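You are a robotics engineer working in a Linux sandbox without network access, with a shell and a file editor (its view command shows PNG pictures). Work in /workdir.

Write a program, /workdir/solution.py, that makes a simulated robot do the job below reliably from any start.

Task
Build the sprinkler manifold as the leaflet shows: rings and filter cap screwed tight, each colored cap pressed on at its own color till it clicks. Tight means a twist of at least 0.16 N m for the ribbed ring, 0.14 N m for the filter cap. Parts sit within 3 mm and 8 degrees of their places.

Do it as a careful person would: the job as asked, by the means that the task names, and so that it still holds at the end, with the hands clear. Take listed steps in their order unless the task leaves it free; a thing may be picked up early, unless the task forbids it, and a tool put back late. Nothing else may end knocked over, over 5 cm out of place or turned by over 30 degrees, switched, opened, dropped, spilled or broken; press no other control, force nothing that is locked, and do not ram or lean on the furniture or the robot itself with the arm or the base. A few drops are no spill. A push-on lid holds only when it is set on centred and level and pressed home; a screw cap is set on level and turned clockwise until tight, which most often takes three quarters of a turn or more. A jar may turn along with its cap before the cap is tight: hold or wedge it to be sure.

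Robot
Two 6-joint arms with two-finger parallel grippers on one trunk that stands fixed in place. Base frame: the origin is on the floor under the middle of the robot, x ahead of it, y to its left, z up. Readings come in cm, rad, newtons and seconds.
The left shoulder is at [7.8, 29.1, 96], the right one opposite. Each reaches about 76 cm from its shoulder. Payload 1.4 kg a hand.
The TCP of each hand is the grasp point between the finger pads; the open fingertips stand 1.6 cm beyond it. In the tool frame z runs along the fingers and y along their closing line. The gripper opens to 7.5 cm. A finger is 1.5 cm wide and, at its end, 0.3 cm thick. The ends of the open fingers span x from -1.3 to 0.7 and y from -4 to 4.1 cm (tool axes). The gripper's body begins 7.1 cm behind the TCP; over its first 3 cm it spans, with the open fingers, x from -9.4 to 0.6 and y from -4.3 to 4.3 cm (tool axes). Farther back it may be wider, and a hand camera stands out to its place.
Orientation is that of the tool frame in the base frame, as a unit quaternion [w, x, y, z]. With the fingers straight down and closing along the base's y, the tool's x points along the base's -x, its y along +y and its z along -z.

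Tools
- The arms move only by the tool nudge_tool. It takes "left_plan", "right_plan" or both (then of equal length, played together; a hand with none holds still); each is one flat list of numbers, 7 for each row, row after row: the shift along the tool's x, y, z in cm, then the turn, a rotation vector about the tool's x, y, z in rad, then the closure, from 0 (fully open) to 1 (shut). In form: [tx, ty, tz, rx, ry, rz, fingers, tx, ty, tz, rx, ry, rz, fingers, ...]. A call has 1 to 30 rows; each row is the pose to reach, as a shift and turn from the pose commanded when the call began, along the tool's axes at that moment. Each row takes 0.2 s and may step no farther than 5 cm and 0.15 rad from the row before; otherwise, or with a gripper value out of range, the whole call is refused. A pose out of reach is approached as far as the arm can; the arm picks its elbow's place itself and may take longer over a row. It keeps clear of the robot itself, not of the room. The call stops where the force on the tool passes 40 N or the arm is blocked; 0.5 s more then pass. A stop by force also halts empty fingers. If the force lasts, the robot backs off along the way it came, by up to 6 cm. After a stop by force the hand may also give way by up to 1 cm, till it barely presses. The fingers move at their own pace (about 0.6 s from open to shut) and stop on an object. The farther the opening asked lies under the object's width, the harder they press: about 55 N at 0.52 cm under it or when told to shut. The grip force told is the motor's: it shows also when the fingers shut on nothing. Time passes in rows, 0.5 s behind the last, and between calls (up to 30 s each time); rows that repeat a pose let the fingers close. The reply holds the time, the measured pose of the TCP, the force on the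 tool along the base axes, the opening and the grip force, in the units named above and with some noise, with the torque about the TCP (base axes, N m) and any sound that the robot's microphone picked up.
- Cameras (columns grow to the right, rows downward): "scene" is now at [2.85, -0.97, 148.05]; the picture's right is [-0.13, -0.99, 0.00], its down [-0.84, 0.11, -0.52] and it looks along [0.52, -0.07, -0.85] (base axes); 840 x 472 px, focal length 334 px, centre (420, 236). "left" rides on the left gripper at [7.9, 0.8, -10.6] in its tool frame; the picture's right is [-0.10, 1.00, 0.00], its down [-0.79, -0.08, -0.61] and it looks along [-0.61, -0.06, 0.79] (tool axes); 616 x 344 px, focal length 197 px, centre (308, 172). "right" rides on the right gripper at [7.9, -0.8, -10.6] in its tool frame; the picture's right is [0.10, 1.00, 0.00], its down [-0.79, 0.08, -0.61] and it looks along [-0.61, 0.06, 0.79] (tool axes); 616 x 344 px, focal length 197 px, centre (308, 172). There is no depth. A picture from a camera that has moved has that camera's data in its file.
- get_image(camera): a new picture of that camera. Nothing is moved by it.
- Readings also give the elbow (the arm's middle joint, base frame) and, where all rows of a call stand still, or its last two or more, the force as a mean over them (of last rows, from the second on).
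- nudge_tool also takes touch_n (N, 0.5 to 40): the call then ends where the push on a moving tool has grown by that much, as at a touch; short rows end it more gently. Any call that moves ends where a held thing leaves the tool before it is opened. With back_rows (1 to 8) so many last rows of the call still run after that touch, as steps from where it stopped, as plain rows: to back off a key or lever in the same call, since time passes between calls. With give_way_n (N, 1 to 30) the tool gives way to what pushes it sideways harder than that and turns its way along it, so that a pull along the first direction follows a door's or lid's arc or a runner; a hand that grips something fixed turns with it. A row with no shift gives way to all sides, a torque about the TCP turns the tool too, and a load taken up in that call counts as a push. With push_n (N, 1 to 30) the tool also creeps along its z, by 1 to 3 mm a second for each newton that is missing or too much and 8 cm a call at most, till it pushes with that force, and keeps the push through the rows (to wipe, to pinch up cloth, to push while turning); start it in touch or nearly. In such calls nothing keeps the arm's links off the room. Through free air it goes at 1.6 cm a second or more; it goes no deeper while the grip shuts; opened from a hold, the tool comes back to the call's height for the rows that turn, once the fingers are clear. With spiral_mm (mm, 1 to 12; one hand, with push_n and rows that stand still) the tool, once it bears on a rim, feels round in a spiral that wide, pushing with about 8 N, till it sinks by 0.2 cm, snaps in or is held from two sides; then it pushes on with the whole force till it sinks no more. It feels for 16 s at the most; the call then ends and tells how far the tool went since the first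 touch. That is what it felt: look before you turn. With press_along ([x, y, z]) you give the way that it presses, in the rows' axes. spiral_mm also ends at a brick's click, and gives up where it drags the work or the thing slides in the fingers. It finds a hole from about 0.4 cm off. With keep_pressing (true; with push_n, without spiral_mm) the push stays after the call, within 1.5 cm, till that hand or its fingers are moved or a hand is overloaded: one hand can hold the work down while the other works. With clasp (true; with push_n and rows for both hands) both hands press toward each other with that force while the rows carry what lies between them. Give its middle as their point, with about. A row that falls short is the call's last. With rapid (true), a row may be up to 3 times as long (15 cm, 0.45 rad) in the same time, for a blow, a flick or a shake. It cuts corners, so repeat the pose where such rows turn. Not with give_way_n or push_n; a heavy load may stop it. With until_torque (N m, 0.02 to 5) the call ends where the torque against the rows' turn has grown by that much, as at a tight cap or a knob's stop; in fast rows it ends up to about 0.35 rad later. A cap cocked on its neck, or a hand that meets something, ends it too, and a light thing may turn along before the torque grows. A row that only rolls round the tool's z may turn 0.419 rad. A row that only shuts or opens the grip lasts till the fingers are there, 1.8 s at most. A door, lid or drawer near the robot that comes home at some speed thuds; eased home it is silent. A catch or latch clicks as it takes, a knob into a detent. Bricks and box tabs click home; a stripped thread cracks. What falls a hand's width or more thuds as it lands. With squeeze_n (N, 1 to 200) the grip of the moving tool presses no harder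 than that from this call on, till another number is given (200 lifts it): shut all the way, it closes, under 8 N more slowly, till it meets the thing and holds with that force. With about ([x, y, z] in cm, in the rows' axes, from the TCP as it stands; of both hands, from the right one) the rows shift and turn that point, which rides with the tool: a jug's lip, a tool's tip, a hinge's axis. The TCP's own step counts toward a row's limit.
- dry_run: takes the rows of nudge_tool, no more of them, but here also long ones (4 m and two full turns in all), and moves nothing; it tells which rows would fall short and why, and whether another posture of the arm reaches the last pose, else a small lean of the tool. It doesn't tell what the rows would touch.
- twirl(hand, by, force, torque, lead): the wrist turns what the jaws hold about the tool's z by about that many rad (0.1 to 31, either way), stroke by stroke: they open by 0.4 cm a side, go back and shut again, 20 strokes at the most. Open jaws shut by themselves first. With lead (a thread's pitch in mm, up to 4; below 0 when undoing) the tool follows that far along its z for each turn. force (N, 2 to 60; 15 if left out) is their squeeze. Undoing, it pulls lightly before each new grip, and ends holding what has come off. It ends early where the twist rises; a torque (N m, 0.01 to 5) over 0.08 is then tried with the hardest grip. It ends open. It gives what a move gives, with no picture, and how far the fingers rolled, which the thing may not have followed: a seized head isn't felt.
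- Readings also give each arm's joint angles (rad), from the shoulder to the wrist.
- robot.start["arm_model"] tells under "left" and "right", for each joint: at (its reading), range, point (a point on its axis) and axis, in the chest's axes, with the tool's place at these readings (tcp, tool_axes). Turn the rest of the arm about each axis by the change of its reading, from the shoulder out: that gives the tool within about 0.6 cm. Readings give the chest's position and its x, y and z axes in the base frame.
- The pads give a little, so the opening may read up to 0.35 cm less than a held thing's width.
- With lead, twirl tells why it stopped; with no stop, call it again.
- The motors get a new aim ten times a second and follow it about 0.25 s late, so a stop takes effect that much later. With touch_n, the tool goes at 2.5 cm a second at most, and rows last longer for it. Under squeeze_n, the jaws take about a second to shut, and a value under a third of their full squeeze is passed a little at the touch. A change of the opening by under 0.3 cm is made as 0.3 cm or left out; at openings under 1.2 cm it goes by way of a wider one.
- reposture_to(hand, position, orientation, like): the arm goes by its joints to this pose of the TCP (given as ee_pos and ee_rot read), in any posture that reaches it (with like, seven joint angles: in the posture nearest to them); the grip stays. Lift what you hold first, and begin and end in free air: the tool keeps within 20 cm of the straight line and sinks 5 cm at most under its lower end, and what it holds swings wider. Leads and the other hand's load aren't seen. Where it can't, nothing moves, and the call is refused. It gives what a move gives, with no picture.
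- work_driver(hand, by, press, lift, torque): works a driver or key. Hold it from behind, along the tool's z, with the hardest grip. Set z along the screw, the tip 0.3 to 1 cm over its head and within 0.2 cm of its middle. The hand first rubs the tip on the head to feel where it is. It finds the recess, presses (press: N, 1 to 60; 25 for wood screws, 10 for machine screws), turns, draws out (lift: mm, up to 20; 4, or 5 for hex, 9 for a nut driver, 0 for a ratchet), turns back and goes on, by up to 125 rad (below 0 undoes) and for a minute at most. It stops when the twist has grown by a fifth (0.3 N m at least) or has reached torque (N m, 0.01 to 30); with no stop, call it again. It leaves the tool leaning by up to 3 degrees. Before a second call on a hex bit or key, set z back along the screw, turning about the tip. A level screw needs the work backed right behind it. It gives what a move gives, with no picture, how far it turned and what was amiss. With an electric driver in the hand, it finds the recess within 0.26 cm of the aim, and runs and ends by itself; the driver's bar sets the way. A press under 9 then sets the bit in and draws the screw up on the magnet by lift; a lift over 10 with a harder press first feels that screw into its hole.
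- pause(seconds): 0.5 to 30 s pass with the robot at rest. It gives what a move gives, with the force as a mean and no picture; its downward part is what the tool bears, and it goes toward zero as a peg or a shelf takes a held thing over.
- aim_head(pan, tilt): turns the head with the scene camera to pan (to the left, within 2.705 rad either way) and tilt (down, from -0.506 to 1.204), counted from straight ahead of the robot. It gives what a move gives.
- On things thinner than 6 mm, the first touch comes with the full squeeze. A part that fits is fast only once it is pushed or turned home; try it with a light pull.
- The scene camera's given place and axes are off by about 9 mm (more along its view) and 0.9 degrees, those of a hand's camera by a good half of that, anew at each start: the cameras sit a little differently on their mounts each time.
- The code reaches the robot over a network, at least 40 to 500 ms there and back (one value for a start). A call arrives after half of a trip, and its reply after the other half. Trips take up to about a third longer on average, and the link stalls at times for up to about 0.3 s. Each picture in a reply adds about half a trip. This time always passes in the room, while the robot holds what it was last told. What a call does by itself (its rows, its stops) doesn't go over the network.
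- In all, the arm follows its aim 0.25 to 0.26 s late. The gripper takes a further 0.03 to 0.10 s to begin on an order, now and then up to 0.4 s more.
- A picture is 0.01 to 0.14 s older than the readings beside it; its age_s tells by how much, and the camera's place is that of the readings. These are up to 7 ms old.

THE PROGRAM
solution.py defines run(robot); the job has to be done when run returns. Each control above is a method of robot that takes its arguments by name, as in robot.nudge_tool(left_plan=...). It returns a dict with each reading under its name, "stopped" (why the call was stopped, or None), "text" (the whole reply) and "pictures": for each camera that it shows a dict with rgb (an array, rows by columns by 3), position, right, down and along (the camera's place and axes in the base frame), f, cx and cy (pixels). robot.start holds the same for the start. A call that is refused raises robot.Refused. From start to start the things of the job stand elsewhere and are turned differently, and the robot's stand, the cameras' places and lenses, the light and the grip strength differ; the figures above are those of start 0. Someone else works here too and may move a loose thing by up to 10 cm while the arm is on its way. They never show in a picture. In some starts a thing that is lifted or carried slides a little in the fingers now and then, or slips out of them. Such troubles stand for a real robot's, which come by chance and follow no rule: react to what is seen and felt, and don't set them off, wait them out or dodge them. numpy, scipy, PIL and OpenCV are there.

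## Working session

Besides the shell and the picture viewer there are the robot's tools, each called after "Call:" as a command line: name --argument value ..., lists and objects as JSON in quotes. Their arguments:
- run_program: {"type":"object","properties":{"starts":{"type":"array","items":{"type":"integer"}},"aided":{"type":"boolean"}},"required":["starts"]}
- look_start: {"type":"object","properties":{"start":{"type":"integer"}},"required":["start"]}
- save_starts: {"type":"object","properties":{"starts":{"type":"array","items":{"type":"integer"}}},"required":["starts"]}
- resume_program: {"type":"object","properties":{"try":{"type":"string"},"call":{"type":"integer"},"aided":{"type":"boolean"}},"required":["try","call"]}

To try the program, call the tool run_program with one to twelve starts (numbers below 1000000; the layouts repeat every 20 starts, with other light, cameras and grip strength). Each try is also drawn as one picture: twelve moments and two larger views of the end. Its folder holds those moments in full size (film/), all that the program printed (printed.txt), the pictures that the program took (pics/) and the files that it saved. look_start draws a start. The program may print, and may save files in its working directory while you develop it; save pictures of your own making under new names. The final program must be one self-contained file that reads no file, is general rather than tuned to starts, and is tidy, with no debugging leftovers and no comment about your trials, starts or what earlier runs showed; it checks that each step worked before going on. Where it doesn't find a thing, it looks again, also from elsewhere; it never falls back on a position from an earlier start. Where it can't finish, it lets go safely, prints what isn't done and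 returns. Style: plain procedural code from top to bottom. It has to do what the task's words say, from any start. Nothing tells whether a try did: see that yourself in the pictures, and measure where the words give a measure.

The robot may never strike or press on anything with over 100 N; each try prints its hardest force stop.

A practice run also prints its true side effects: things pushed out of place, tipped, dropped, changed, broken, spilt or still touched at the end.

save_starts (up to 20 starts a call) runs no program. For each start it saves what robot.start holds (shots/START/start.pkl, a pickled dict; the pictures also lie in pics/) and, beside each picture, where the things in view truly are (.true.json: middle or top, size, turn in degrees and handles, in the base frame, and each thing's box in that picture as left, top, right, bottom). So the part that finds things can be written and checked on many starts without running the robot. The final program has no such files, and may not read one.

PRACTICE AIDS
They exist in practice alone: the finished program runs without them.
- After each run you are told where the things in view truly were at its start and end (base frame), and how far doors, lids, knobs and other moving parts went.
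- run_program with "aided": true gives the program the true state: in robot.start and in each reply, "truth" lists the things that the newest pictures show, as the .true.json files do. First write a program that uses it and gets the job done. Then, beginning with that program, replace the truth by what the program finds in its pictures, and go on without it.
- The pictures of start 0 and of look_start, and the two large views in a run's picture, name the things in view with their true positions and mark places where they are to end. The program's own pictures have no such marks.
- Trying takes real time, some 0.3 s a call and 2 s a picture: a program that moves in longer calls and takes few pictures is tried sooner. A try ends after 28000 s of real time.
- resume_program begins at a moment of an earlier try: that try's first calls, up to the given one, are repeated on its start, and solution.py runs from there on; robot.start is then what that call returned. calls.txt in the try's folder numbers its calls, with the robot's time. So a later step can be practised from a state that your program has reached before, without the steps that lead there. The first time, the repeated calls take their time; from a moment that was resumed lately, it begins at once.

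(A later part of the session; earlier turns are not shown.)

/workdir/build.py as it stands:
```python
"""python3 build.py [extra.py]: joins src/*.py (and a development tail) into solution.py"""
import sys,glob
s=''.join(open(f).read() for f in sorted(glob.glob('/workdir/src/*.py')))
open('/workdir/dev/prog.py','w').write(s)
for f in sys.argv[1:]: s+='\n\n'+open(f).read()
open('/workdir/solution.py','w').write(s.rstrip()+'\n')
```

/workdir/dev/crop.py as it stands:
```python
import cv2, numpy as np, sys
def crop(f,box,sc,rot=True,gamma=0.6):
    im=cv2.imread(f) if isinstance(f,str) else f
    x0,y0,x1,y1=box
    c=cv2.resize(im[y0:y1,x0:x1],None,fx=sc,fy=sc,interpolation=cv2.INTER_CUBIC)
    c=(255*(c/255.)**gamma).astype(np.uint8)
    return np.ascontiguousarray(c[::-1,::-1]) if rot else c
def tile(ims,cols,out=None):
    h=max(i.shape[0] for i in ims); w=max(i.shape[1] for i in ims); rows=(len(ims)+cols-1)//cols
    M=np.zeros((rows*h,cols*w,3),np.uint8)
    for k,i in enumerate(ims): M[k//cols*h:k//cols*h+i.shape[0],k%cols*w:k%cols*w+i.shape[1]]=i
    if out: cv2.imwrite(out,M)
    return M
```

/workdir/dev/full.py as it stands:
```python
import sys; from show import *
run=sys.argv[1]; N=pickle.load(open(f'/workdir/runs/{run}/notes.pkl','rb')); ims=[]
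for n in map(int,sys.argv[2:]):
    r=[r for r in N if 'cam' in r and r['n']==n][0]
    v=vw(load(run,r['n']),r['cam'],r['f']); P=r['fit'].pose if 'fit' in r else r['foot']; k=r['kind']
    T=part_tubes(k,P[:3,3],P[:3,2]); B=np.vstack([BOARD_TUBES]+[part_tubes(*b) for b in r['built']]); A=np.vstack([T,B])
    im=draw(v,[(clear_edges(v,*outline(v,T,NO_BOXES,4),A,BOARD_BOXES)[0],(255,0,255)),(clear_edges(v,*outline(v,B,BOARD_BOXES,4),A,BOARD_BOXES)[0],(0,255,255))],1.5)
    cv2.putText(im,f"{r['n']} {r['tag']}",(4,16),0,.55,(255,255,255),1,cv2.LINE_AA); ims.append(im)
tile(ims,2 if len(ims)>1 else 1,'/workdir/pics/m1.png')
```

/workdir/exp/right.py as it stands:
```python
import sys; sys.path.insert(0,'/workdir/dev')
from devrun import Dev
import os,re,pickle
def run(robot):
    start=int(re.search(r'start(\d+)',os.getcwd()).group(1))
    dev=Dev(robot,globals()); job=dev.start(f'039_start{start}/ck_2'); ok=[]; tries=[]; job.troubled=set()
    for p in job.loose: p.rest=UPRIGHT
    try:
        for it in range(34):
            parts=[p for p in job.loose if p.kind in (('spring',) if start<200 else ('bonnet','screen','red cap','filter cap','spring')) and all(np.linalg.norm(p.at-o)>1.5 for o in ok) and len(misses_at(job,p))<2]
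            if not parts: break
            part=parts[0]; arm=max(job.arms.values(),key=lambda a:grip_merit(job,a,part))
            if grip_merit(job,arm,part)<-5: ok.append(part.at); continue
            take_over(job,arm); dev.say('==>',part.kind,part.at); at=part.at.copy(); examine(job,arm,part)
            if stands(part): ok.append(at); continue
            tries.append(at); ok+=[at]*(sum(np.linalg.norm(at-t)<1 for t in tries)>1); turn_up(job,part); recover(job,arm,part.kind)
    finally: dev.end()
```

```bash
cd /workdir && cat src/30_arm.py src/40_space.py
```

```text
# ---------------------------------------------------------------- the arms

SIDES = {"left": 1, "right": -1}
ARM_LINKS = np.array([(0, 26.4), (-6, 24.5), (0, 7.4)])
WRIST_TO_TCP = np.array([4.4, 0, 16.62])
FINGERS_DOWN = np.diag([-1.0, 1, -1])
JOINT_LOW = np.array([-2.0, -1.4, 0.42, -1.45, -1.4, -1.95])
JOINT_HIGH = np.array([2.0, 1.95, 2.9, 1.45, 1.4, 1.95])
# How far the true arm may differ from its readings: its base, its joints, its hand.
ERROR_SIZES = np.r_[1.5, 1.5, 1.5, 0.012, 0.012, 0.03, [0.05] * 6, [0.25] * 3, [0.01] * 3]


def forward(q):
    """The tool's pose in the arm's own frame."""
    pitch = np.cumsum(q[..., 1:4], -1)
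    out = 2 + np.cos(pitch) @ ARM_LINKS[:, 0] + np.sin(pitch) @ ARM_LINKS[:, 1]
    up = np.cos(pitch) @ ARM_LINKS[:, 1] - np.sin(pitch) @ ARM_LINKS[:, 0]
    rotation = spin(UP, q[..., 0]) @ spin(Y_AXIS, pitch[..., 2]) @ spin(X_AXIS, q[..., 4]) @ spin(UP, q[..., 5])
    return pose_of(np.stack([out * np.cos(q[..., 0]), out * np.sin(q[..., 0]), up], -1) + rotation @ WRIST_TO_TCP, rotation)


def inverse(pose):
    """The joint angles for a pose; out of reach, those of the stretched arm."""
    wrist = pose[..., :3, 3] - pose[..., :3, :3] @ WRIST_TO_TCP
    swing = np.arctan2(wrist[..., 1], wrist[..., 0])
    m = spin(UP, -swing) @ pose[..., :3, :3]
    pitch = np.arctan2(m[..., 0, 2], m[..., 2, 2]) % (2 * np.pi)
    upper, fore, last = np.linalg.norm(ARM_LINKS, axis=1)
    out, up = np.hypot(wrist[..., 0], wrist[..., 1]) - 2 - last * np.sin(pitch), wrist[..., 2] - last * np.cos(pitch)
    bend = np.arccos(np.clip((out ** 2 + up ** 2 - upper ** 2 - fore ** 2) / (2 * upper * fore), -1, 1))
    shoulder = np.arctan2(out, up) - np.arctan2(fore * np.sin(bend), upper + fore * np.cos(bend))
    elbow = bend - np.arctan2(*ARM_LINKS[1])
    return np.stack([swing, shoulder, elbow, pitch - shoulder - elbow, -np.arcsin(np.clip(m[..., 1, 2], -1, 1)),
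                     np.arctan2(m[..., 1, 0], m[..., 1, 1])], -1)


def tool_pose(arm, q, errors=None):
    """Where the tool truly is at these readings."""
    e = arm.errors if errors is None else errors
    return moved(arm.base @ motion_pose(e[:6]) @ forward(q + e[6:12]) @ motion_pose(e[12:]), arm.trim)


def joints_for(arm, pose):
    """The readings at which the tool truly has this pose."""
    e = arm.errors
    return inverse(inv(arm.base @ motion_pose(e[:6])) @ moved(pose, -arm.trim) @ inv(motion_pose(e[12:]))) - e[6:12]


def true_joints(arm, pose):
    origin = arm.base.copy()
    origin[:3, 3] += (tool_pose(arm, arm.first_q) - arm.base @ forward(arm.first_q))[:3, 3]
    return inverse(inv(origin) @ pose)


def body_room(arm, q):
    """How far the wrist and the camera are from the robot's own body."""
    wrist, camera = np.moveaxis(placed(arm.origin @ forward(q), np.array([-WRIST_TO_TCP, arm.mount[:3, 3]])), -2, 0)
    return np.min([wrist[..., 0] - 24.2 + np.maximum(wrist[..., 2] - 103, 0) + 3 * np.maximum(np.abs(wrist[..., 1]) - 42, 0),
                   camera[..., 0] - 19 + 3 * np.maximum(camera[..., 2] - 85, 0) + 3 * np.maximum(np.abs(camera[..., 1]) - 45, 0),
                   np.linalg.norm((camera - arm.origin[:3, 3])[..., :2], axis=-1) - 10], axis=0)


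def joint_room(arm, pose):
    """The least angle that a joint has left at this pose; below zero, the arm cannot stand so."""
    q = np.array([joints_for(arm, pose), true_joints(arm, pose)])
    return np.minimum(np.minimum(q - JOINT_LOW, JOINT_HIGH - q).min((0, -1)), body_room(arm, q[0]) / 12)


def here(arm):
    return tool_pose(arm, arm.q)


def aimed(arm):
    return tool_pose(arm, arm.aim)


def distance_from(arm, position):
    return np.linalg.norm((position - arm.base[:3, 3])[..., :2], axis=-1)


def facing(arm, position, tilt, yaw=0.0, roll=0.0):
    """The tool at this place, its fingers tilted away from the arm's base (and by yaw to the left)."""
    away = np.asarray(position, float) - arm.base[:3, 3]
    bearing = np.arctan2(away[..., 1], away[..., 0]) + yaw
    return pose_of(position, spin(UP, bearing) @ spin(-Y_AXIS, tilt) @ FINGERS_DOWN @ spin(UP, roll))


def read_pose(reading, name):
    rotation = Rotation.from_quat(np.roll(reading[name + "_ee_rot"], -1)).as_matrix()
    return pose_of(reading[name + "_ee_pos"], rotation)


def make_arm(name, start, room):
    origin, view = pose_of([6, 30 * SIDES[name], 96]), make_view(start["pictures"][name])
    mount = inv(read_pose(start, name)) @ pose_of(view.C, view.R)
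    arm = SimpleNamespace(name=name, origin=origin, base=room @ origin, given_mount=mount, mount=mount,
                          errors=np.zeros(len(ERROR_SIZES)), trim=np.zeros(6), sightings=[], closure=0.0, held=None,
                          aim_known=False, sighted=False)
    take_reading(arm, start)
    arm.first_q = arm.aim = arm.q
    return arm


def take_reading(arm, reading):
    arm.q = inverse(inv(arm.origin) @ read_pose(reading, arm.name))
    arm.opening, arm.joint_readings = reading[arm.name + "_opening"], list(reading[arm.name + "_joint angles"])
    arm.force = np.array(reading.get(arm.name + "_mean force", reading[arm.name + "_ft_force"]))
    arm.moment = np.array(reading[arm.name + "_moment"])


def send(job, arm, joints, hold=2, **options):
    """Plays rows of joint angles, with the arm's closure, and holds the last a little; tells whether they ran to the end."""
    rows = motion_between(np.eye(4), inv(forward(arm.aim)) @ forward(np.array(list(joints) + [joints[-1]] * hold)))
    plan = np.c_[rows, np.full(len(rows), arm.closure)]
    try:
        reply = job.robot.nudge_tool(**{arm.name + "_plan": plan.ravel().tolist()}, **options)
    except job.robot.Refused as refusal:
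        print("A move was refused:", refusal)
        return False
    take_reading(arm, reply)
    job.sounds += reply["text"].partition("heard:")[2].split()
    out_of_reach = "out of reach" in reply["text"]
    done = not reply["stopped"] and not (out_of_reach and np.linalg.norm((forward(arm.q) - forward(joints[-1]))[:3, 3]) > 0.4)
    arm.aim = joints[-1] if done else arm.q
    arm.aim_known &= done and not out_of_reach
    job.event(reply, not done and not reply["stopped"])
    if "push_n" in options and done:
        renew_aim(job, arm)
    return done


def renew_aim(job, arm):
    """Commands the present pose outright, since a stop or a steady push leaves the commanded one unknown."""
    pose, arm.aim, arm.aim_known = arm.origin @ forward(arm.q), arm.q, False
    with suppress(job.robot.Refused):
        take_reading(arm, job.robot.reposture_to(hand=arm.name, position=pose[:3, 3].tolist(), like=arm.joint_readings,
                                                 orientation=np.roll(Rotation.from_matrix(pose[:3, :3]).as_quat(), 1).tolist()))
        arm.aim_known = True
    job.say("renew", arm.aim_known, (forward(arm.q) - forward(arm.aim))[:3, 3])


def rows_along(arm, joints, step):
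    """Of a dense path of joint angles, rows that are short enough for the robot to follow."""
    poses = tool_pose(arm, joints)
    motions = motion_between(poses[:-1], poses[1:])
    sizes = np.max([np.linalg.norm(motions[:, :3], axis=1) / step, np.linalg.norm(motions[:, 3:], axis=1) / 0.11,
                    np.abs(np.diff(joints, axis=0)).max(1) / 0.16,
                    np.abs(np.diff(true_joints(arm, poses) - joints, axis=0)).max(1) / 0.02], axis=0)
    along = np.r_[0, np.cumsum(sizes + 1e-6)]
    return np.array([np.interp(np.linspace(0, along[-1], int(along[-1]) + 2)[1:], along, q) for q in joints.T]).T


def play(job, arm, joints, step=3.5, **options):
    rows = rows_along(arm, joints, step)
    return all(send(job, arm, chunk, **options) for chunk in np.array_split(rows, len(rows) // 27 + 1))


def straight(arm, a, b):
    return joints_for(arm, moved(a, np.linspace(0, motion_between(a, b), 12)))


def move(job, arm, pose, step=1.0, **options):
    return play(job, arm, straight(arm, aimed(arm), pose), step, **options)


def set_jaws(job, arm, opening, **options):
    arm.closure = float(np.clip(1 - opening / FULL_OPENING, 0, 1))
    send(job, arm, [arm.aim], **options)


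# ---------------------------------------------------------------- the hand cameras

def finger_corners(opening, side):
    z, low, high, thickness = FINGER.T
    return np.array([np.c_[x, side * (opening / 2 + 0.05 + y), z] for x in (low, high) for y in (0 * z, thickness)])


def take_picture(job, arm):
    """A new picture of the hand's camera, in the tool's frame."""
    reply = job.robot.get_image(camera=arm.name)
    job.sounds += reply["text"].partition("heard:")[2].split()
    view = make_view(reply["pictures"][arm.name])
    arm.q = inverse(inv(arm.origin) @ pose_of(view.C, view.R) @ inv(arm.given_mount))
    view.C, view.R = arm.mount[:3, 3], arm.mount[:3, :3]
    return view


def fit_mount(arm, view):
    """Finds where the camera truly sits, around its given place, from the outline of the fingers."""
    points, tangents = [], []
    for side in (-1, 1):
        inner, _, flat, outer = finger_corners(arm.opening, side)
        corners = np.vstack([outer[3::-1], flat[0], inner[:3]])
        for a, b, count in zip(corners, corners[1:], (12, 8, 3, 1, 3, 4, 8)):
            points += list(a + (b - a) * (np.arange(count)[:, None] + 0.5) / count)
            tangents += [side * unit(b - a)] * count
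    points, tangents, fits = np.array(points), np.array(tangents), []

    def find_edges(motion):
        shifted = view.C + motion[:3] + (points - view.C) @ turn(motion[3:]).T
        return shifted, normals_of(view, shifted, tangents), np.tile([-100.0, -90, -70], (len(points), 1))

    for guess in arm.given_mount @ pose_of(grid([-0.7, 0, 0.7], [-0.7, 0, 0.7], np.linspace(-1.8, 1.8, 5))):
        view.C, view.R = guess[:3, 3], guess[:3, :3]
        fit = fit_motion(view, find_edges, view.C, spread(0.5, 0.009), (10, 7, 5, 3, 2, 2))
        other = carried(view, fit.motion, view.C)
        fits.append(SimpleNamespace(mount=pose_of(other.C, other.R), count=fit.count))
    return max(fits, key=lambda fit: fit.count)


def placed_view(arm, view):
    """The picture as placed by the arm's calibration, with the hand masked out."""
    hidden, camera = view.hidden.copy(), here(arm) @ arm.mount
    view.C, view.R = arm.mount[:3, 3], arm.mount[:3, :3]
    for corners in (finger_corners(arm.opening, -1), finger_corners(arm.opening, 1), grid([-9.4, 0.9], [-5, 5], [-6.3, -9])):
        cv2.fillConvexPoly(hidden, cv2.convexHull(project(view, corners.reshape(-1, 3)).astype(np.int32)), 1)
    return SimpleNamespace(**{**vars(view), "C": camera[:3, 3], "R": camera[:3, :3], "hidden": cv2.dilate(hidden, np.ones((5, 5)))})


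def hand_view(job, arm):
    return placed_view(arm, take_picture(job, arm))


def calibrate(arm):
    """Fits the arm's errors to all the poses at which its camera has seen the board."""
    q, cameras, weights = map(np.array, zip(*arm.sightings))
    seen, arm.trim = cameras @ inv(arm.mount), np.zeros(6)

    def misses(errors):
        return np.r_[(weights @ motion_between(seen, tool_pose(arm, q, errors))[..., None]).ravel(), errors / ERROR_SIZES]

    arm.errors = least_squares(misses, arm.errors, x_scale=ERROR_SIZES, loss="soft_l1", f_scale=2, max_nfev=6).x


def sight_board(job, arm, view, learn=True):
    """Fits the view to the board and corrects the arm's calibration by it; tells whether it fitted."""
    pivot, tubes = here(arm)[:3, 3], board_tubes(job)
    if len(arm.sightings) < 3:
        for size, count, blur in ((0.03, 3 if arm.sightings else 6, 4.0), (0.01, 3, 2.0)):
            steps = np.arange(-count, count + 1) * size
            turns = grid(steps, steps, steps)
            coarse_fit(view, np.c_[view.C - turn(turns) @ view.C, turns], blur)
        fit = fit_camera(view, tubes, pivot, spread(2.0, 0.06), (8, 6, 4, 3, 2))
    else:
        wider, fit = SimpleNamespace(**vars(view)), fit_camera(view, tubes, pivot, spread(0.4, 0.015), (8, 5, 3, 2))
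        if fit.share < 0.5 and fit.expected > 400:
            other = fit_camera(wider, tubes, pivot, spread(1.0, 0.03), (20, 16, 12, 8, 5, 3, 2))
            if other.share > fit.share + 0.08:
                fit, view.C, view.R = other, wider.C, wider.R
    if fit.count < 80 or fit.share < 0.39:
        return False
    if learn:
        covariance = 4 * inv(fit.information + spread(5, 0.2)) + inv(spread(0.06, 0.003))
        arm.sightings.append((arm.q, pose_of(view.C, view.R), np.linalg.cholesky(inv(covariance)).T))
        calibrate(arm)
    arm.trim = np.zeros(6)
    arm.trim = motion_between(here(arm), pose_of(view.C, view.R) @ inv(arm.mount))
    return True


# ---------------------------------------------------------------- moving without touching anything

TRAVEL_HEIGHT, CARRYING_HEIGHTS = 12.0, (4.0, 6.0, 8.0, 10.0)


def board_tubes(job):
    return np.vstack([BOARD_TUBES] + [part_tubes(part.kind, part.at) for part in job.built])


def fixtures(job):
    return np.vstack([board_tubes(job)] + job.walls)


def obstacles(job, spare=None):
    """All that stands on the table, as tubes."""
    loose = [post(*part.at[:2], 0, HEIGHT[part.kind] + 0.2, RADIUS[part.kind] + 0.3, 0, WOOD)
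             for part in job.loose if part is not spare]
    return np.vstack([fixtures(job)] + loose)


def from_plate(points):
    return np.linalg.norm(np.maximum(np.abs(points) - BOARD_BOXES[0, 3:6], 0), axis=-1)


def room_at(job, spots, spare=None):
    """How far these places on the table are from the plate and from the loose parts."""
    room = from_plate(spots)
    for part in job.loose:
        if part is not spare:
            room = np.minimum(room, np.linalg.norm(spots - part.at, axis=-1) - RADIUS[part.kind])
    return room


def hand_balls(arm, opening):
    """The hand as balls in the tool's frame (x, y, z, radius), with a margin that grows away from the tips."""
    z = np.array([1.6, 1.0, 0.35, -0.4, -1.2, -2.1, -3, -4, -5, -6.3])
    low, high, thickness = (np.interp(-z, -FINGER[:, 0], FINGER[:, k]) for k in (1, 2, 3))
    fingers = [np.c_[low + (high - low) * u, side * (opening / 2 + 0.05 + v * thickness), z, 0.15 - 0.07 * z]
               for u, v, side in grid([0, 0.5, 1], [0, 1], [-1, 1])]
    camera = np.c_[placed(arm.mount, grid([-0.6, 0.6], [-0.6, 0.6], [-0.9, -2.1])), np.full(8, 0.95)]
    body = [grid([-8, -4.4, -0.8], [-3.2, 0, 3.2], [-8.4], [2.2]), grid([-8.6, -7, -5.4], np.linspace(-3.4, 3.4, 5), [-6.3], [1.4]),
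            [-4.4, 0, -12, 4.0], grid([-4.4], [0], [-17, -21, -25], [5.5])]
    return np.vstack(fingers + body + [camera, np.linspace([-1.6, 0, -13.8, 1.1], camera.mean(0), 8)])


def clearance(poses, balls, tubes, table=0.0):
    """For each pose of the tool, the least gap between its balls and the table, the plate or a tube."""
    points, radii = placed(poses, balls[:, :3]).astype(np.float32), balls[:, 3]
    gaps = np.minimum(points[..., 2] - table, from_plate(points))
    low, high = points.min((0, 1)) - 6, points.max((0, 1)) + 6
    for t in tubes.astype(np.float32):
        ends = np.array([t[:3], t[:3] + t[3:6] * t[6]])
        if (ends.max(0) + t[7] > low).all() and (ends.min(0) - t[7] < high).all():
            offset = points - t[:3]
            along = offset @ t[3:6]
            across = np.sqrt(np.maximum(np.einsum("ijk,ijk->ij", offset, offset) - along ** 2, 0))
            beside = np.maximum(across - t[7], t[8] - across if t[8] else 0)
            gaps = np.minimum(gaps, np.hypot(np.maximum(beside, 0), np.maximum(np.abs(along - t[6] / 2) - t[6] / 2, 0)))
    return (gaps - radii).min(-1)


def raised(pose, height):
    return moved(pose, np.multiply.outer(height, [0, 0, 1.0, 0, 0, 0]))


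def drawn_in(arm, pose, least=0.0):
    """The pose, drawn towards the middle of the arm's range by at least this much and till it is well in reach."""
    towards = unit((arm.base - pose)[:3, 3] * [1, 1, 0]) * np.sign(distance_from(arm, pose[:3, 3]) - 42)
    poses = moved(pose, np.multiply.outer(least + np.arange(0, 12, 0.5), np.r_[towards, 0, 0, 0]))
    room = joint_room(arm, poses)
    return poses[np.argmax(room >= min(0.1, room.max() - 0.02))]


def travel(job, arm, goal):
    """Takes the tool up, across above all things, and down to the goal, a held part low and slowly; tells whether it got there."""
    balls, start = hand_balls(arm, FULL_OPENING), aimed(arm)
    if arm.held:
        ends = np.vstack([rim(level * UP, UP, RADIUS[arm.held.kind]) for level in (0, HEIGHT[arm.held.kind])])
        balls = np.vstack([balls, np.c_[placed(arm.held.pose, ends), np.full(len(ends), 0.3)]])

    def above(pose, height, pull=0.0):
        lowest = (placed(pose, balls[:, :3])[:, 2] - balls[:, 3]).min()
        return drawn_in(arm, raised(pose, max(height - lowest, 0)), pull * (distance_from(arm, pose[:3, 3]) > 45))

    routes = []
    for pull, height in [*grid([0], CARRYING_HEIGHTS if arm.held else []), *grid([0, 6, 12], [TRAVEL_HEIGHT, TRAVEL_HEIGHT + 4])]:
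        a, b = above(start, height, pull), above(goal, height, pull)
        across = np.linspace(joints_for(arm, a), joints_for(arm, b), 30)
        routes.append((clearance(tool_pose(arm, across), balls, obstacles(job)).min(), min(height, TRAVEL_HEIGHT), across, a, b))
        if routes[-1][0] > 1.5:
            break
    _, height, across, a, b = max(routes, key=lambda route: route[0])
    up, down = above(start, height), above(goal, height)
    path = [straight(arm, start, up), straight(arm, up, a), across, straight(arm, b, down), straight(arm, down, goal)]
    job.say("route", height, len(routes)) if arm.held else None
    arrived = play(job, arm, np.vstack(path), 2.0 if arm.held else 3.5)
    arm.trim = np.zeros(6)
    if not arm.aim_known:
        renew_aim(job, arm)
    return arrived


def parking_pose(arm):
    position, bearing = ([10, 18, 4], 1.0) if arm.name == "left" else ([6, -24, 4], -1.3)
    return pose_of(position, spin(UP, bearing) @ FINGERS_DOWN)


def park(job, arm):
    """Takes the arm to the side, out of the other arm's way and out of the head's view."""
    goal = parking_pose(arm)
    for _ in range(2):
        if np.linalg.norm((forward(arm.q) - goal)[:3, 3]) > 3:
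            travel(job, arm, tool_pose(arm, inverse(goal)))
```

```bash
cd /workdir && sed -i 's/ok+=\[at\]\*(sum(np.linalg.norm(at-t)<1 for t in tries)>1)/ok+=[at]*int(sum(np.linalg.norm(at-t)<1 for t in tries)>1)/' exp/right.py && grep -n "ok+=" exp/right.py | cut -c1-200 && python3 build.py exp/right.py && cat dev/devrun.py | head -80 && cat exp/full.py && cat dev/summ.py
```

```text
16:            tries.append(at); ok+=[at]*int(sum(np.linalg.norm(at-t)<1 for t in tries)>1); turn_up(job,part); recover(job,arm,part.kind)
"""Development only: notes, checkpoints."""
import sys,pickle,time,os,numpy as np
from harness import Logged
np.set_printoptions(precision=2,suppress=True,linewidth=200)
class Dev:
    def __init__(s,robot,G):
        s.robot=Logged(robot); s.G=G; s.notes=[]; s.base=0; s.cpu0=time.process_time()
    def start(s,ck=None):
        G=s.G
        if ck:
            job,s.base=pickle.load(open(f'/workdir/runs/{ck}.pkl','rb')); job.robot=s.robot
        else: job=G['begin'](s.robot)
        job.note=s.note; job.say=s.say; job.event=s.event; s.job=job
        for st in getattr(job,'steps',[]): st.fit=G[st.fit]
        return job
    def event(s,rep,short):
        h=' '.join(l for l in rep['text'].split('head pan')[-1].split('\n')[1:] if not l.startswith('stops so far'))[:200]
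        if short or h or (rep['stopped'] and 'torque grew' not in rep['stopped']): s.say('!!',short and 'short',rep['stopped'],repr(h))
    def say(s,*a): 
        with open('notes.txt','a') as f: print(s.base+s.robot.n,*a,file=f)
    def note(s,tag,arm,view=None,kind=None,fit=None,at=None):
        G=s.G; d=dict(tag=tag,n=s.robot.n,arm=arm.name,tool=G['here'](arm),opening=arm.opening,mount=arm.mount,kind=kind,force=arm.force,built=[(b.kind,b.at) for b in s.job.built]); o=[tag]
        if arm.held: d['foot']=G['held_foot'](arm); d['kind']=arm.held.kind
        if view is not None: d.update(cam=G['pose_of'](view.C,view.R),f=view.f,n=max(i for i,l in enumerate(s.robot.log) if l[0]=='get_image'))
        if fit is not None: d['fit']=fit; o+=[kind,fit.pose[:3,3],'d',fit.motion[:3],np.degrees(fit.motion[3:]).round(1),fit.count,round(fit.share,2)]
        elif arm.held: o+=[d['foot'][:3,3]-(0 if at is None else at*[1,1,0]),'F',arm.force.round(0),'tilt',round(float(np.arccos(min(1,-d['tool'][2,2]))),2)]
        T=s.robot.truth; T=T['things'] if isinstance(T,dict) else T
        if T and view is not None and d['kind']:
            p=fit.pose if fit is not None else d['foot']; c=[(G['placed'](s.job.room,np.array(t['centre'])),t) for t in T if d['kind'].split()[0] in t['name'].split() and (d['kind']=='filter cap')==(t['name']=='filter cap')]
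            if c:
                q,t=min(c,key=lambda x:np.linalg.norm(x[0][:2]-p[:2,3])); d['truth']=t; o+=['T',t['centre'][:2],round(t['foot_top_z'][0]-74,1),t['tilt']]
        s.notes.append(d); s.say(*o)
    def check(s,name):
        job=s.job; r,n=job.robot,job.note; job.robot=job.note=job.say=job.event=None
        for st in getattr(job,'steps',[]): st.fit=st.fit.__name__
        pickle.dump((job,s.base+s.robot.n),open(f'ck_{name}.pkl','wb')); job.robot,job.note,job.say=r,n,s.say; s.say('== checkpoint',name,'t',s.robot.t); s.save(); job.event=s.event
        for st in getattr(job,'steps',[]): st.fit=s.G[st.fit]
    def save(s): s.robot.save(); pickle.dump(s.notes,open('notes.pkl','wb'))
    def end(s): s.save(); print('wall',round(time.time()-s.robot.t0),'cpu',round(time.process_time()-s.cpu0),'t',s.robot.t)
import sys; sys.path.insert(0,'/workdir/dev')
from devrun import Dev
CK=None
def run(robot):
    dev=Dev(robot,globals()); job=dev.start(CK)
    try:
        if not CK:
            job.steps = leaflet_steps(zone_names(survey(job)))
            job.walls = leaflet_wall(job); dev.say([s.kind for s in job.steps[-3:]],np.round(job.walls[0][:2]),np.round(job.walls[-1][:2]))
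            for arm in job.arms.values(): learn_arm(job, arm)
            clear_behind(job, job.steps)
        steps=job.steps
        while steps:
            dev.check(20-len(steps))
            if not do_step(job, steps[0]): break
            steps.pop(0)
        v=head_view(job); dev.say('end',len(steps))
        print("Not done: " + ", ".join(step.kind for step in steps) if steps else "The manifold is built.")
    finally: dev.end()
import sys,re
for run in sys.argv[1:]:
    print('##',run); o=[]; t0=0
    L=open(f'/workdir/runs/{run}/notes.txt').read().splitlines()
    def flush():
        if o: print('  ',' '.join(o)); o.clear()
    last=None;cnt=0
    for l in L:
        w=l.split()
        if len(w)<2: continue
        if w[1]=='==': (flush() if int(w[3] if w[3].isdigit() else 0) in (0,4,7,10,14,17) else 0); o.append(f'|{w[3]}@{w[0]}')
        elif w[1]=='take': o.append('T'+w[2][:3]+w[3 if w[3] in('left','right') else 4][0].upper()+w[-1])
        elif w[1]=='seen': o.append('.') if not o or not o[-1].startswith('.') else o.__setitem__(-1,o[-1]+'.')
        elif w[1]=='recover': o.append('REC')
        elif w[1]=='renew' and w[2]=='False': o.append('NORENEW')
        elif w[1]=='sought': o.append('SOUGHT')
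        elif w[1]=='down': o.append('down')
        elif w[1]=='plan': o.append('RAKE')
        elif w[1]=='learned': o.append('L'+w[2][0]+w[3])
        elif w[1]=='stroke': o.append('s'+w[2]) if not o[-1].startswith('s') else o.__setitem__(-1,'s'+w[2]+'/'+w[6])
        elif w[1]=='!!' and 'torque grew' not in l:
            k='!short' if 'short' in l else '@' if 'it sank and' in l else '' if 'snap' in l and 'None' in l else '!'+l.split('hand):')[-1][:50]
            if o and o[-1].rstrip('+')==k: o[-1]+='+'*(len(o[-1])<len(k)+5)
            else: o.append(k)
        elif w[1]=='placed': o.append('P'+l.split(']')[3].split('T')[0].split()[-1])
        elif w[1]=='likeness' and float(w[2])<.7: o.append('LIKE'+w[2])
        elif w[1]=='end': o.append(l)
    flush()
```

Call:
resume_program --try "039_start103" --call 379 --aided true

```text
start 103: the program ran to its end; ended at 880 s after 128 calls; force stops 0; side effects: none; picture: runs/049_start103/film.png
truly, at the start (base frame, cm): valve diaphragm middle [37.5, 5.1, 74.8], turned -114.0 degrees; valve spring middle [31.7, 5.0, 74.8], turned -53.0 degrees; valve bonnet middle [33.9, 13.7, 75.3], turned 163.0 degrees; solenoid coil middle [32.3, -45.8, 75.5], turned 41.0 degrees; valve diaphragm middle [32.4, -11.2, 74.8], turned 54.0 degrees; valve spring middle [30.8, -19.1, 74.8], turned -88.0 degrees; valve bonnet middle [55.4, 27.2, 75.3], turned 150.0 degrees; solenoid coil middle [39.9, -52.7, 75.5], turned -86.0 degrees; valve diaphragm middle [74.4, 8.9, 74.8], turned 23.0 degrees; valve spring middle [27.3, -34.2, 74.8], turned 167.0 degrees; valve bonnet middle [53.1, 15.7, 75.3], turned -16.0 degrees; solenoid coil middle [54.4, -48.8, 75.5], turned 50.0 degrees; filter screen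 middle [60.7, -5.1, 76.8], turned -86.0 degrees; ribbed ring middle [43.6, -43.4, 74.7], turned -26.0 degrees; red zone cap middle [33.7, -29.9, 74.7], turned 52.0 degrees; ribbed ring middle [59.2, -40.1, 74.7], turned 68.0 degrees
truly, at the end (base frame, cm): valve diaphragm middle [37.5, 6.9, 74.8], turned -115.0 degrees; valve spring middle [47.6, 15.4, 74.8], turned -106.0 degrees; valve bonnet middle [34.7, 11.3, 75.3], turned 156.0 degrees; solenoid coil middle [31.2, -49.0, 75.4], turned -12.0 degrees; valve diaphragm middle [32.4, -13.5, 74.8], turned 54.0 degrees; valve spring middle [49.5, 35.3, 74.8], turned -99.0 degrees; valve bonnet middle [56.8, 24.7, 75.3], turned 155.0 degrees; solenoid coil middle [43.2, -50.2, 75.4], turned -83.0 degrees; valve diaphragm middle [74.4, 8.9, 74.8], turned 23.0 degrees; valve spring middle [27.1, -31.8, 74.8], turned 168.0 degrees; valve bonnet middle [49.4, 24.2, 75.3], turned -15.0 degrees; solenoid coil middle [54.2, -45.7, 75.5], turned 51.0 degrees; filter screen middle [56.3, -3.2, 76.4], turned -87.0 degrees; ribbed ring middle [43.6, -41.5, 74.7], turned -27.0 degrees; red zone cap middle [33.7, -32.1, 74.7], turned 51.0 degrees; ribbed ring middle [60.4, -38.2, 74.7], turned 67.0 degrees
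wall 201 cpu 11 t 879.3
```

Call:
resume_program --try "039_start203" --call 391 --aided true

```text
start 203: the program ran to its end; ended at 1573 s after 395 calls; force stops 1, the hardest at 47 N; side effects: sv cap yellow on the floor; picture: runs/050_start203/film.png
truly, at the start (base frame, cm): valve diaphragm middle [37.5, 5.1, 74.8], turned -114.0 degrees; valve spring middle [31.7, 5.0, 74.8], turned -53.0 degrees; valve bonnet middle [33.9, 13.7, 75.3], turned 163.0 degrees; solenoid coil middle [32.3, -45.8, 75.5], turned 41.0 degrees; valve diaphragm middle [32.4, -11.2, 74.8], turned 54.0 degrees; valve spring middle [30.8, -19.1, 74.8], turned -88.0 degrees; valve bonnet middle [55.4, 27.2, 75.3], turned 150.0 degrees; solenoid coil middle [39.9, -52.7, 75.5], turned -86.0 degrees; valve diaphragm middle [74.4, 8.9, 74.8], turned 23.0 degrees; valve spring middle [27.3, -34.2, 74.8], turned 167.0 degrees; valve bonnet middle [53.1, 15.7, 75.3], turned -16.0 degrees; solenoid coil middle [54.4, -48.8, 75.5], turned 50.0 degrees; filter screen middle [60.7, -5.1, 76.8], turned -86.0 degrees; ribbed ring middle [43.6, -43.4, 74.7], turned -26.0 degrees; red zone cap middle [33.7, -29.9, 74.7], turned 52.0 degrees; ribbed ring middle [59.2, -40.1, 74.7], turned 68.0 degrees
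truly, at the end (base frame, cm): valve diaphragm middle [37.3, 3.0, 74.8], turned -115.0 degrees; valve spring middle [31.1, 1.7, 74.8], turned -54.0 degrees; valve bonnet middle [30.4, -57.8, 75.3], turned -77.0 degrees; solenoid coil middle [30.8, -46.8, 75.5], turned 40.0 degrees; valve diaphragm middle [33.6, -13.7, 74.8], turned 54.0 degrees; valve spring middle [31.5, -17.2, 74.8], turned -77.0 degrees; valve bonnet middle [30.4, -71.2, 75.3], turned -128.0 degrees; solenoid coil middle [38.9, -51.1, 75.4], turned -122.0 degrees; valve diaphragm middle [74.4, 8.9, 74.8], turned 23.0 degrees; valve spring middle [37.9, -30.8, 76.0], turned 35.0 degrees; valve bonnet middle [51.7, 19.0, 75.3], turned -17.0 degrees; solenoid coil middle [57.1, -50.2, 75.4], turned 43.0 degrees; filter screen middle [49.1, 39.8, 76.8], turned 179.0 degrees; ribbed ring middle [43.5, -42.3, 74.7], turned -24.0 degrees; red zone cap middle [36.5, -31.8, 75.1], turned 112.0 degrees; ribbed ring middle [63.6, -38.9, 74.7], turned 65.0 degrees
wall 638 cpu 51 t 1572.7
```

```bash
cd /workdir && grep -E "==>|examined|turn up|recover|!!" runs/049_start103/notes.txt | cut -c1-190 | head -40; echo; grep -E "==>|examined|turn up|recover|!!" runs/050_start203/notes.txt | cut -c1-190 | head -90
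```

```text
379 ==> spring [-20.41 -12.56   0.  ]
385 examined spring 3 [0. 0. 1.] 4.367561029616895 [2.88 2.98 4.37]
385 ==> spring [-18.  25.   0.]
391 examined spring 3 [0.71 0.71 0.  ] 3.256577005853795 [3.26 3.48 3.71]
391 turn up spring left 1.36 [-0.4  0.9] [-1.29 35.23  1.84]
417 recover 7.47 None
419 ==> spring [ 0.09 34.7   0.  ]
425 examined spring 3 [0. 0. 1.] 4.070238095238095 [2.59 2.6  4.07]
426 ==> spring [-18.85   3.3    0.  ]
432 examined spring 3 [-0.97  0.26  0.  ] 3.242928958057146 [3.   3.24 3.8 ]
432 turn up spring left 0.47 [0.2  0.15] [-0.56 62.14  1.99]
455 recover 7.47 None
457 ==> spring [-0.5 62.5  0. ]
463 examined spring 3 [-0.26  0.97  0.  ] 2.685837433572611 [2.7  3.42 3.48]
463 turn up spring left 1.79 [-0.6  0.9] [ 0.19 54.36  1.84]
499 recover 2.58 None
501 ==> spring [ 2.03 54.82  0.  ]
507 examined spring 3 [0. 0. 1.] 3.941997133301481 [2.48 2.49 3.94]

391 ==> bonnet [ 4.24 38.44  0.  ]
397 examined bonnet 3 [0. 0. 1.] 3.6169342023978737 [2.09 2.12 3.62]
397 ==> bonnet [-0.25 42.75  0.  ]
403 examined bonnet 3 [ 0.  0. -1.] 2.8986329724778535 [2.55 2.9  3.4 ]
403 turn up bonnet left -0.14 [ 0.5 -0.5] [-3.72 30.05  2.03]
423 recover 5.28 None
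426 ==> screen [15.28 14.72  0.  ]
433 examined screen 3 [-0.97  0.26  0.  ] 0.9418523060904862 [2.18 2.71 2.72]
433 turn up screen left 0.91 [ 0.95 -0.55] [ 1.   47.95  3.96]
444 !! False stopped in row 5 (left hand): the arm was blocked (hand on something outside); the commanded pose is now the measured one 'stopped in row 5 (left hand): the arm was blocked (han
446 !! False stopped in row 5 (left hand): the arm was blocked (hand on something outside); the commanded pose is now the measured one 'stopped in row 5 (left hand): the arm was blocked (han
448 !! False stopped in row 5 (left hand): the force on the tool passed its limit at 47 N (the readings are from after the stop); the commanded pose is now the measured one 'stopped in row 5
449 recover 7.49 None
453 ==> screen [15.48 14.56  0.  ]
460 examined screen 3 [-0.97  0.26  0.  ] 0.9091638221976751 [2.11 2.74 2.9 ]
460 turn up screen left 0.68 [ 0.9  -0.65] [ 1.16 58.39  3.93]
488 recover 7.49 None
490 ==> screen [ 1.73 59.28  0.  ]
496 examined screen 3 [0. 0. 1.] 3.8716203139993386 [0.62 0.65 3.87]
496 ==> filter cap [ 8.91 21.46  0.  ]
502 examined filter cap 3 [ 0.  0. -1.] 2.6501314901861646 [2.3  2.65 2.96]
502 turn up filter cap right 0.35 [ 0.75 -0.7 ] [-17.53 -41.92   2.49]
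527 recover 7.49 None
529 ==> bonnet [-2.5 31.   0. ]
535 examined bonnet 3 [ 0.42  0.73 -0.53] 2.162703270884412 [2.59 2.73 3.43]
535 turn up bonnet left -0.01 [0. 0.] [ 2.5 47.   1.9]
556 recover 5.28 None
559 ==> red cap [-11.08 -12.69   0.  ]
565 examined red cap 3 [-0.87  0.5   0.  ] 2.8684587124268335 [2.9  2.92 2.94]
565 turn up red cap left -inf [-0.8 -0.8] [-3.86 28.34  1.91]
566 recover 7.49 None
567 ==> red cap [-11.07 -12.69   0.  ]
573 examined red cap 3 [-0.87  0.5   0.  ] 2.8322771527216055 [2.83 2.84 2.88]
573 turn up red cap left -inf [-0.8 -0.8] [-3.86 28.34  1.91]
574 recover 7.49 None
575 ==> filter cap [-16.1  -42.79   0.  ]
581 examined filter cap 3 [0.71 0.71 0.  ] 2.657844115280611 [2.97 3.03 3.06]
581 turn up filter cap right 1.91 [-0.5   0.95] [-10.09 -39.38   2.32]
608 recover 5.24 None
610 ==> filter cap [ -8.75 -40.38   0.  ]
616 examined filter cap 3 [0. 0. 1.] 3.4219466135864853 [2.66 2.66 3.42]
617 ==> bonnet [-10.93  38.93   0.  ]
623 examined bonnet 3 [-0.22 -0.82 -0.53] 2.0059057050117834 [2.61 2.67 3.1 ]
623 turn up bonnet right 0.77 [ 1.   -0.65] [-17.47 -37.43   1.99]
650 recover 7.49 None
653 ==> spring [-15.94   2.14   0.  ]
659 examined spring 3 [0. 0. 1.] 4.075997084617774 [2.53 2.54 4.08]
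660 ==> bonnet [-10.43  39.44   0.  ]
666 examined bonnet 3 [-0.6  -0.6  -0.53] 1.8803859997018608 [2.39 2.95 3.06]
666 turn up bonnet right 0.77 [ 1.   -0.65] [-17.48 -38.91   1.99]
704 recover 7.49 None
706 ==> bonnet [-16.98 -38.62   0.  ]
712 examined bonnet 3 [0. 0. 1.] 3.7540650281618024 [2.42 2.66 3.75]
713 ==> spring [-16.25  21.     0.  ]
720 examined spring 3 [0. 0. 1.] 3.7428830227743273 [2.53 2.65 3.74]
720 ==> bonnet [ 4.84 46.19  0.  ]
726 examined bonnet 3 [-0.42 -0.73 -0.53] 1.9795197678548582 [2.47 2.73 3.17]
726 turn up bonnet left -0.05 [0.1 0. ] [-3.5 29.   1.9]
743 recover 5.36 None
745 ==> bonnet [-2.25 28.3   0.  ]
751 examined bonnet 3 [-0.6  -0.6  -0.53] 2.0334470105136284 [2.56 2.98 3.08]
751 turn up bonnet right 0.66 [ 1.   -0.65] [-17.54 -52.33   1.99]
778 recover 7.49 None
780 ==> bonnet [-17.11 -52.12   0.  ]
786 examined bonnet 3 [0. 0. 1.] 3.6720735705790473 [2.48 2.61 3.67]
```

View /workdir/runs/050_start203/film.png

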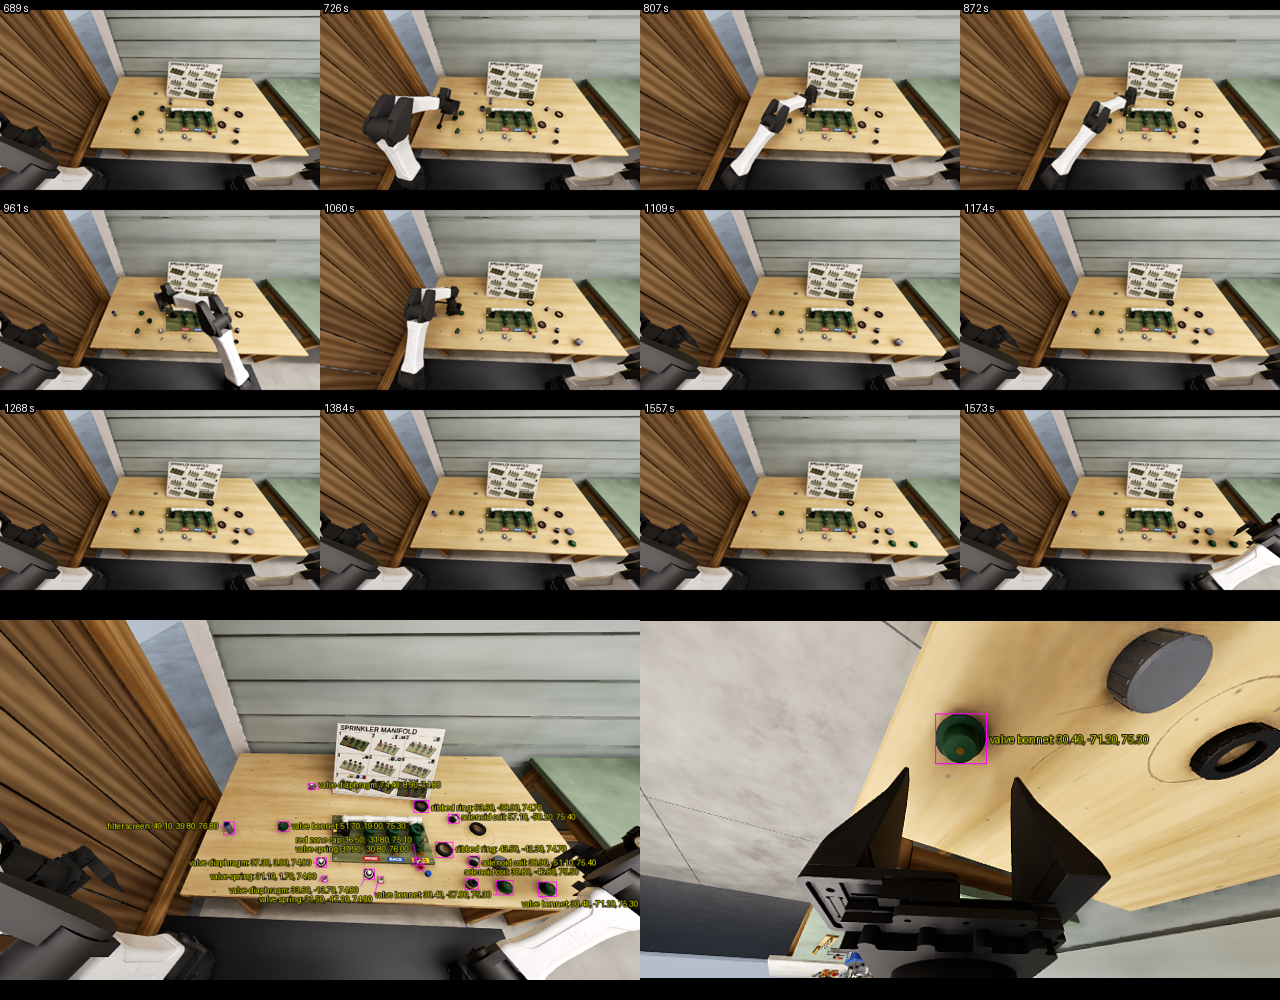

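```bash
cd /workdir && awk '$1>=426 && $1<=490' runs/050_start203/notes.txt | cut -c1-220 | head -40; cat dev/calls.py; cat dev/show.py; ls runs/050_start203/pics | head -40
```

```text
426 stock [('blue cap', -13, -15), ('diaphragm', -14, 6), ('diaphragm', -10, 22), ('diaphragm', 27, 28), ('ring', -4, -23), ('bonnet', 4, 38), ('coil', -17, -28), ('ring', 6, -39), ('screen', 15, 15), ('ring', 17, -20), 
426 ==> screen [15.28 14.72  0.  ]
433 examined screen 3 [-0.97  0.26  0.  ] 0.9418523060904862 [2.18 2.71 2.72]
433 turn up screen left 0.91 [ 0.95 -0.55] [ 1.   47.95  3.96]
438 table screen [19.44 14.53  1.13] d [ 0.39  0.03 -0.08] [0.  0.  7.2] 237 0.65 T [64.1, -4.9] -0.3 90
443 table screen [19.4  14.87  0.93] d [-0.01  0.24 -0.29] [0.  0.  8.9] 225 0.66 T [64.1, -4.9] -0.3 90
444 !! False stopped in row 5 (left hand): the arm was blocked (hand on something outside); the commanded pose is now the measured one 'stopped in row 5 (left hand): the arm was blocked (hand on something outside); the c
445 table screen [19.39 14.75  1.27] d [-0.19 -0.02  0.05] [0.  0.1 8.9] 230 0.67 T [64.1, -4.9] -0.3 90
446 !! False stopped in row 5 (left hand): the arm was blocked (hand on something outside); the commanded pose is now the measured one 'stopped in row 5 (left hand): the arm was blocked (hand on something outside); the c
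447 table screen [19.36 14.78  1.16] d [-0.16  0.05 -0.06] [0.  0.1 9. ] 241 0.7 T [64.1, -4.9] -0.3 90
448 !! False stopped in row 5 (left hand): the force on the tool passed its limit at 47 N (the readings are from after the stop); the commanded pose is now the measured one 'stopped in row 5 (left hand): the force on the
449 table screen [19.34 14.8   1.26] d [-0.13  0.06  0.04] [0.  0.1 8.9] 237 0.69 T [64.1, -4.9] -0.3 90
449 recover 7.49 None
452 renew True [ 0.    0.02 -0.01]
453 stock [('blue cap', -13, -15), ('diaphragm', -10, 22), ('diaphragm', -14, 6), ('diaphragm', 27, 28), ('ring', 6, -39), ('bonnet', 4, 38), ('ring', -4, -23), ('coil', -17, -28), ('screen', 15, 15), ('ring', 17, -20), 
453 ==> screen [15.48 14.56  0.  ]
460 examined screen 3 [-0.97  0.26  0.  ] 0.9091638221976751 [2.11 2.74 2.9 ]
460 turn up screen left 0.68 [ 0.9  -0.65] [ 1.16 58.39  3.93]
465 table screen [19.53 14.4   1.13] d [ 0.24  0.07 -0.09] [0. 0. 7.] 231 0.68 T [64.1, -4.9] -0.3 90
467 table screen [19.55 14.57  1.23] d [0.04 0.09 0.01] [0.  0.1 8.7] 227 0.66 T [64.1, -4.9] -0.3 90
470 table screen [19.33 14.32  1.22] d [-0.13  0.17  0.  ] [ 0.   0.  -0.1] 119 0.49 T [64.1, -4.9] -0.3 90
473 held screen [19.5  14.13  3.11] d [ 0.13 -0.05  0.1 ] [ 0.4  1.5 -0.6] 137 0.83 T [64.3, -4.8] 1.5 90
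473 route 8.0 3
486 down [ 0.88 59.41 -0.08] F [ 0. -1.  3.] tilt 0.66
488 recover 7.49 None
490 stock [('blue cap', -13, -15), ('screen', 2, 59), ('diaphragm', -10, 22), ('diaphragm', 27, 28), ('diaphragm', -14, 6), ('ring', 6, -39), ('coil', -17, -28), ('bonnet', 4, 38), ('ring', -4, -23), ('ring', 17, -20), (
490 ==> screen [ 1.73 59.28  0.  ]
import sys; from show import *
run,a,b=sys.argv[1],int(sys.argv[2]),int(sys.argv[3]); h=sys.argv[4] if len(sys.argv)>4 else 'right'
log=pickle.load(open(f'/workdir/runs/{run}/log.pkl','rb')); prev=None
for i,(name,k,r) in enumerate(log):
    if name=='get_image':
        if a<=i<=b: print(i,'image')
        continue
    P=read_pose(r,h)
    if a<=i<=b and prev is not None:
        pl=np.reshape(k.get(h+'_plan',np.zeros(7)),(-1,7)); txt=r['text'].split('head pan')[-1].split('\n',1)[-1] if '\n' in r['text'].split('head pan')[-1] else ''
        print(i,len(pl),'cmd',(prev[:3,:3]@pl[-1,:3]*10).round(1),'got',((P-prev)[:3,3]*10).round(1),'rot',np.degrees(motion_between(prev,P)[3:]).round(1),'F',r[h+'_ft_force'],'M',r[h+'_moment'],r[h+'_opening'],{x:y for x,y in k.items() if 'plan' not in x} or '',txt.replace('(right hand)','').replace('the force on the tool changed by as much as was asked','touch').split('; the commanded')[0][:int(sys.argv[5]) if len(sys.argv)>5 else 80])
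    prev=P
import sys; sys.path.insert(0,'/workdir/dev')
from prog import *
from crop import tile
import pickle,json,glob
np.set_printoptions(precision=2,suppress=True,linewidth=200)
_idx={}
def load(run,n):
    if run not in _idx:
        log=pickle.load(open(f'/workdir/runs/{run}/log.pkl','rb'))
        fs=sorted([f for f in glob.glob(f'/workdir/runs/{run}/pics/*.png') if '/000_' not in f],key=lambda f:int(f.split('/')[-1].split('_')[0]))
        ns=[i for i,l in enumerate(log) if l[0]=='get_image']; k=len(log[0][2]['pictures']) if len(fs)>len(ns) and not glob.glob(f'/workdir/runs/{run}/pics/000_*') or len(fs)==len(ns)+1 else 0; fs=fs[k:]
        _idx[run]=dict(zip(ns,fs))
    return cv2.imread(_idx[run][n])[...,::-1].copy()
def vw(rgb,cam,f):
    h,w=rgb.shape[:2]
    return SimpleNamespace(rgb=rgb.astype(np.float32),f=f,centre=np.array([w/2,h/2]),C=cam[:3,3],R=cam[:3,:3],hidden=np.zeros((h,w),np.uint8))
def draw(v,pts=None,sc=2,box=None,gamma=0.7,rot=True,col=(255,0,255)):
    h,w=v.rgb.shape[:2]; x0,y0,x1,y1=box or (0,0,w,h)
    im=cv2.warpAffine(v.rgb,np.array([[sc,0,-sc*x0+(sc-1)/2],[0,sc,-sc*y0+(sc-1)/2.]]),(int((x1-x0)*sc),int((y1-y0)*sc)),flags=cv2.INTER_CUBIC)
    im=np.ascontiguousarray((255*(np.clip(im,0,255)/255)**gamma).astype(np.uint8)[...,::-1])
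    for P,c in (pts if isinstance(pts,list) else [(pts,col)]):
        if P is None or len(P)==0: continue
        for u in (project(v,P)-[x0,y0])*sc-0.5:
            if np.abs(u).max()<5000: cv2.circle(im,tuple(int(round(a*4)) for a in u),4,c,-1,cv2.LINE_AA,2)
    return np.ascontiguousarray(im[::-1,::-1]) if rot else im
def edges(v,tubes,boxes=BOARD_BOXES,gap=4): return clear_edges(v,*outline(v,tubes,boxes,gap),tubes,boxes)[0]
442_scene.json
442_scene.png
444_left.json
444_left.png
446_left.json
446_left.png
448_left.json
448_left.png
450_left.json
450_left.png
452_left.json
452_left.png
454_left.json
454_left.png
457_left.json
457_left.png
461_left.json
461_left.png
464_left.json
464_left.png
467_left.json
467_left.png
479_scene.json
479_scene.png
482_right.json
482_right.png
484_right.json
484_right.png
486_right.json
486_right.png
491_left.json
491_left.png
497_left.json
497_left.png
499_left.json
499_left.png
501_left.json
501_left.png
503_left.json
503_left.png
```

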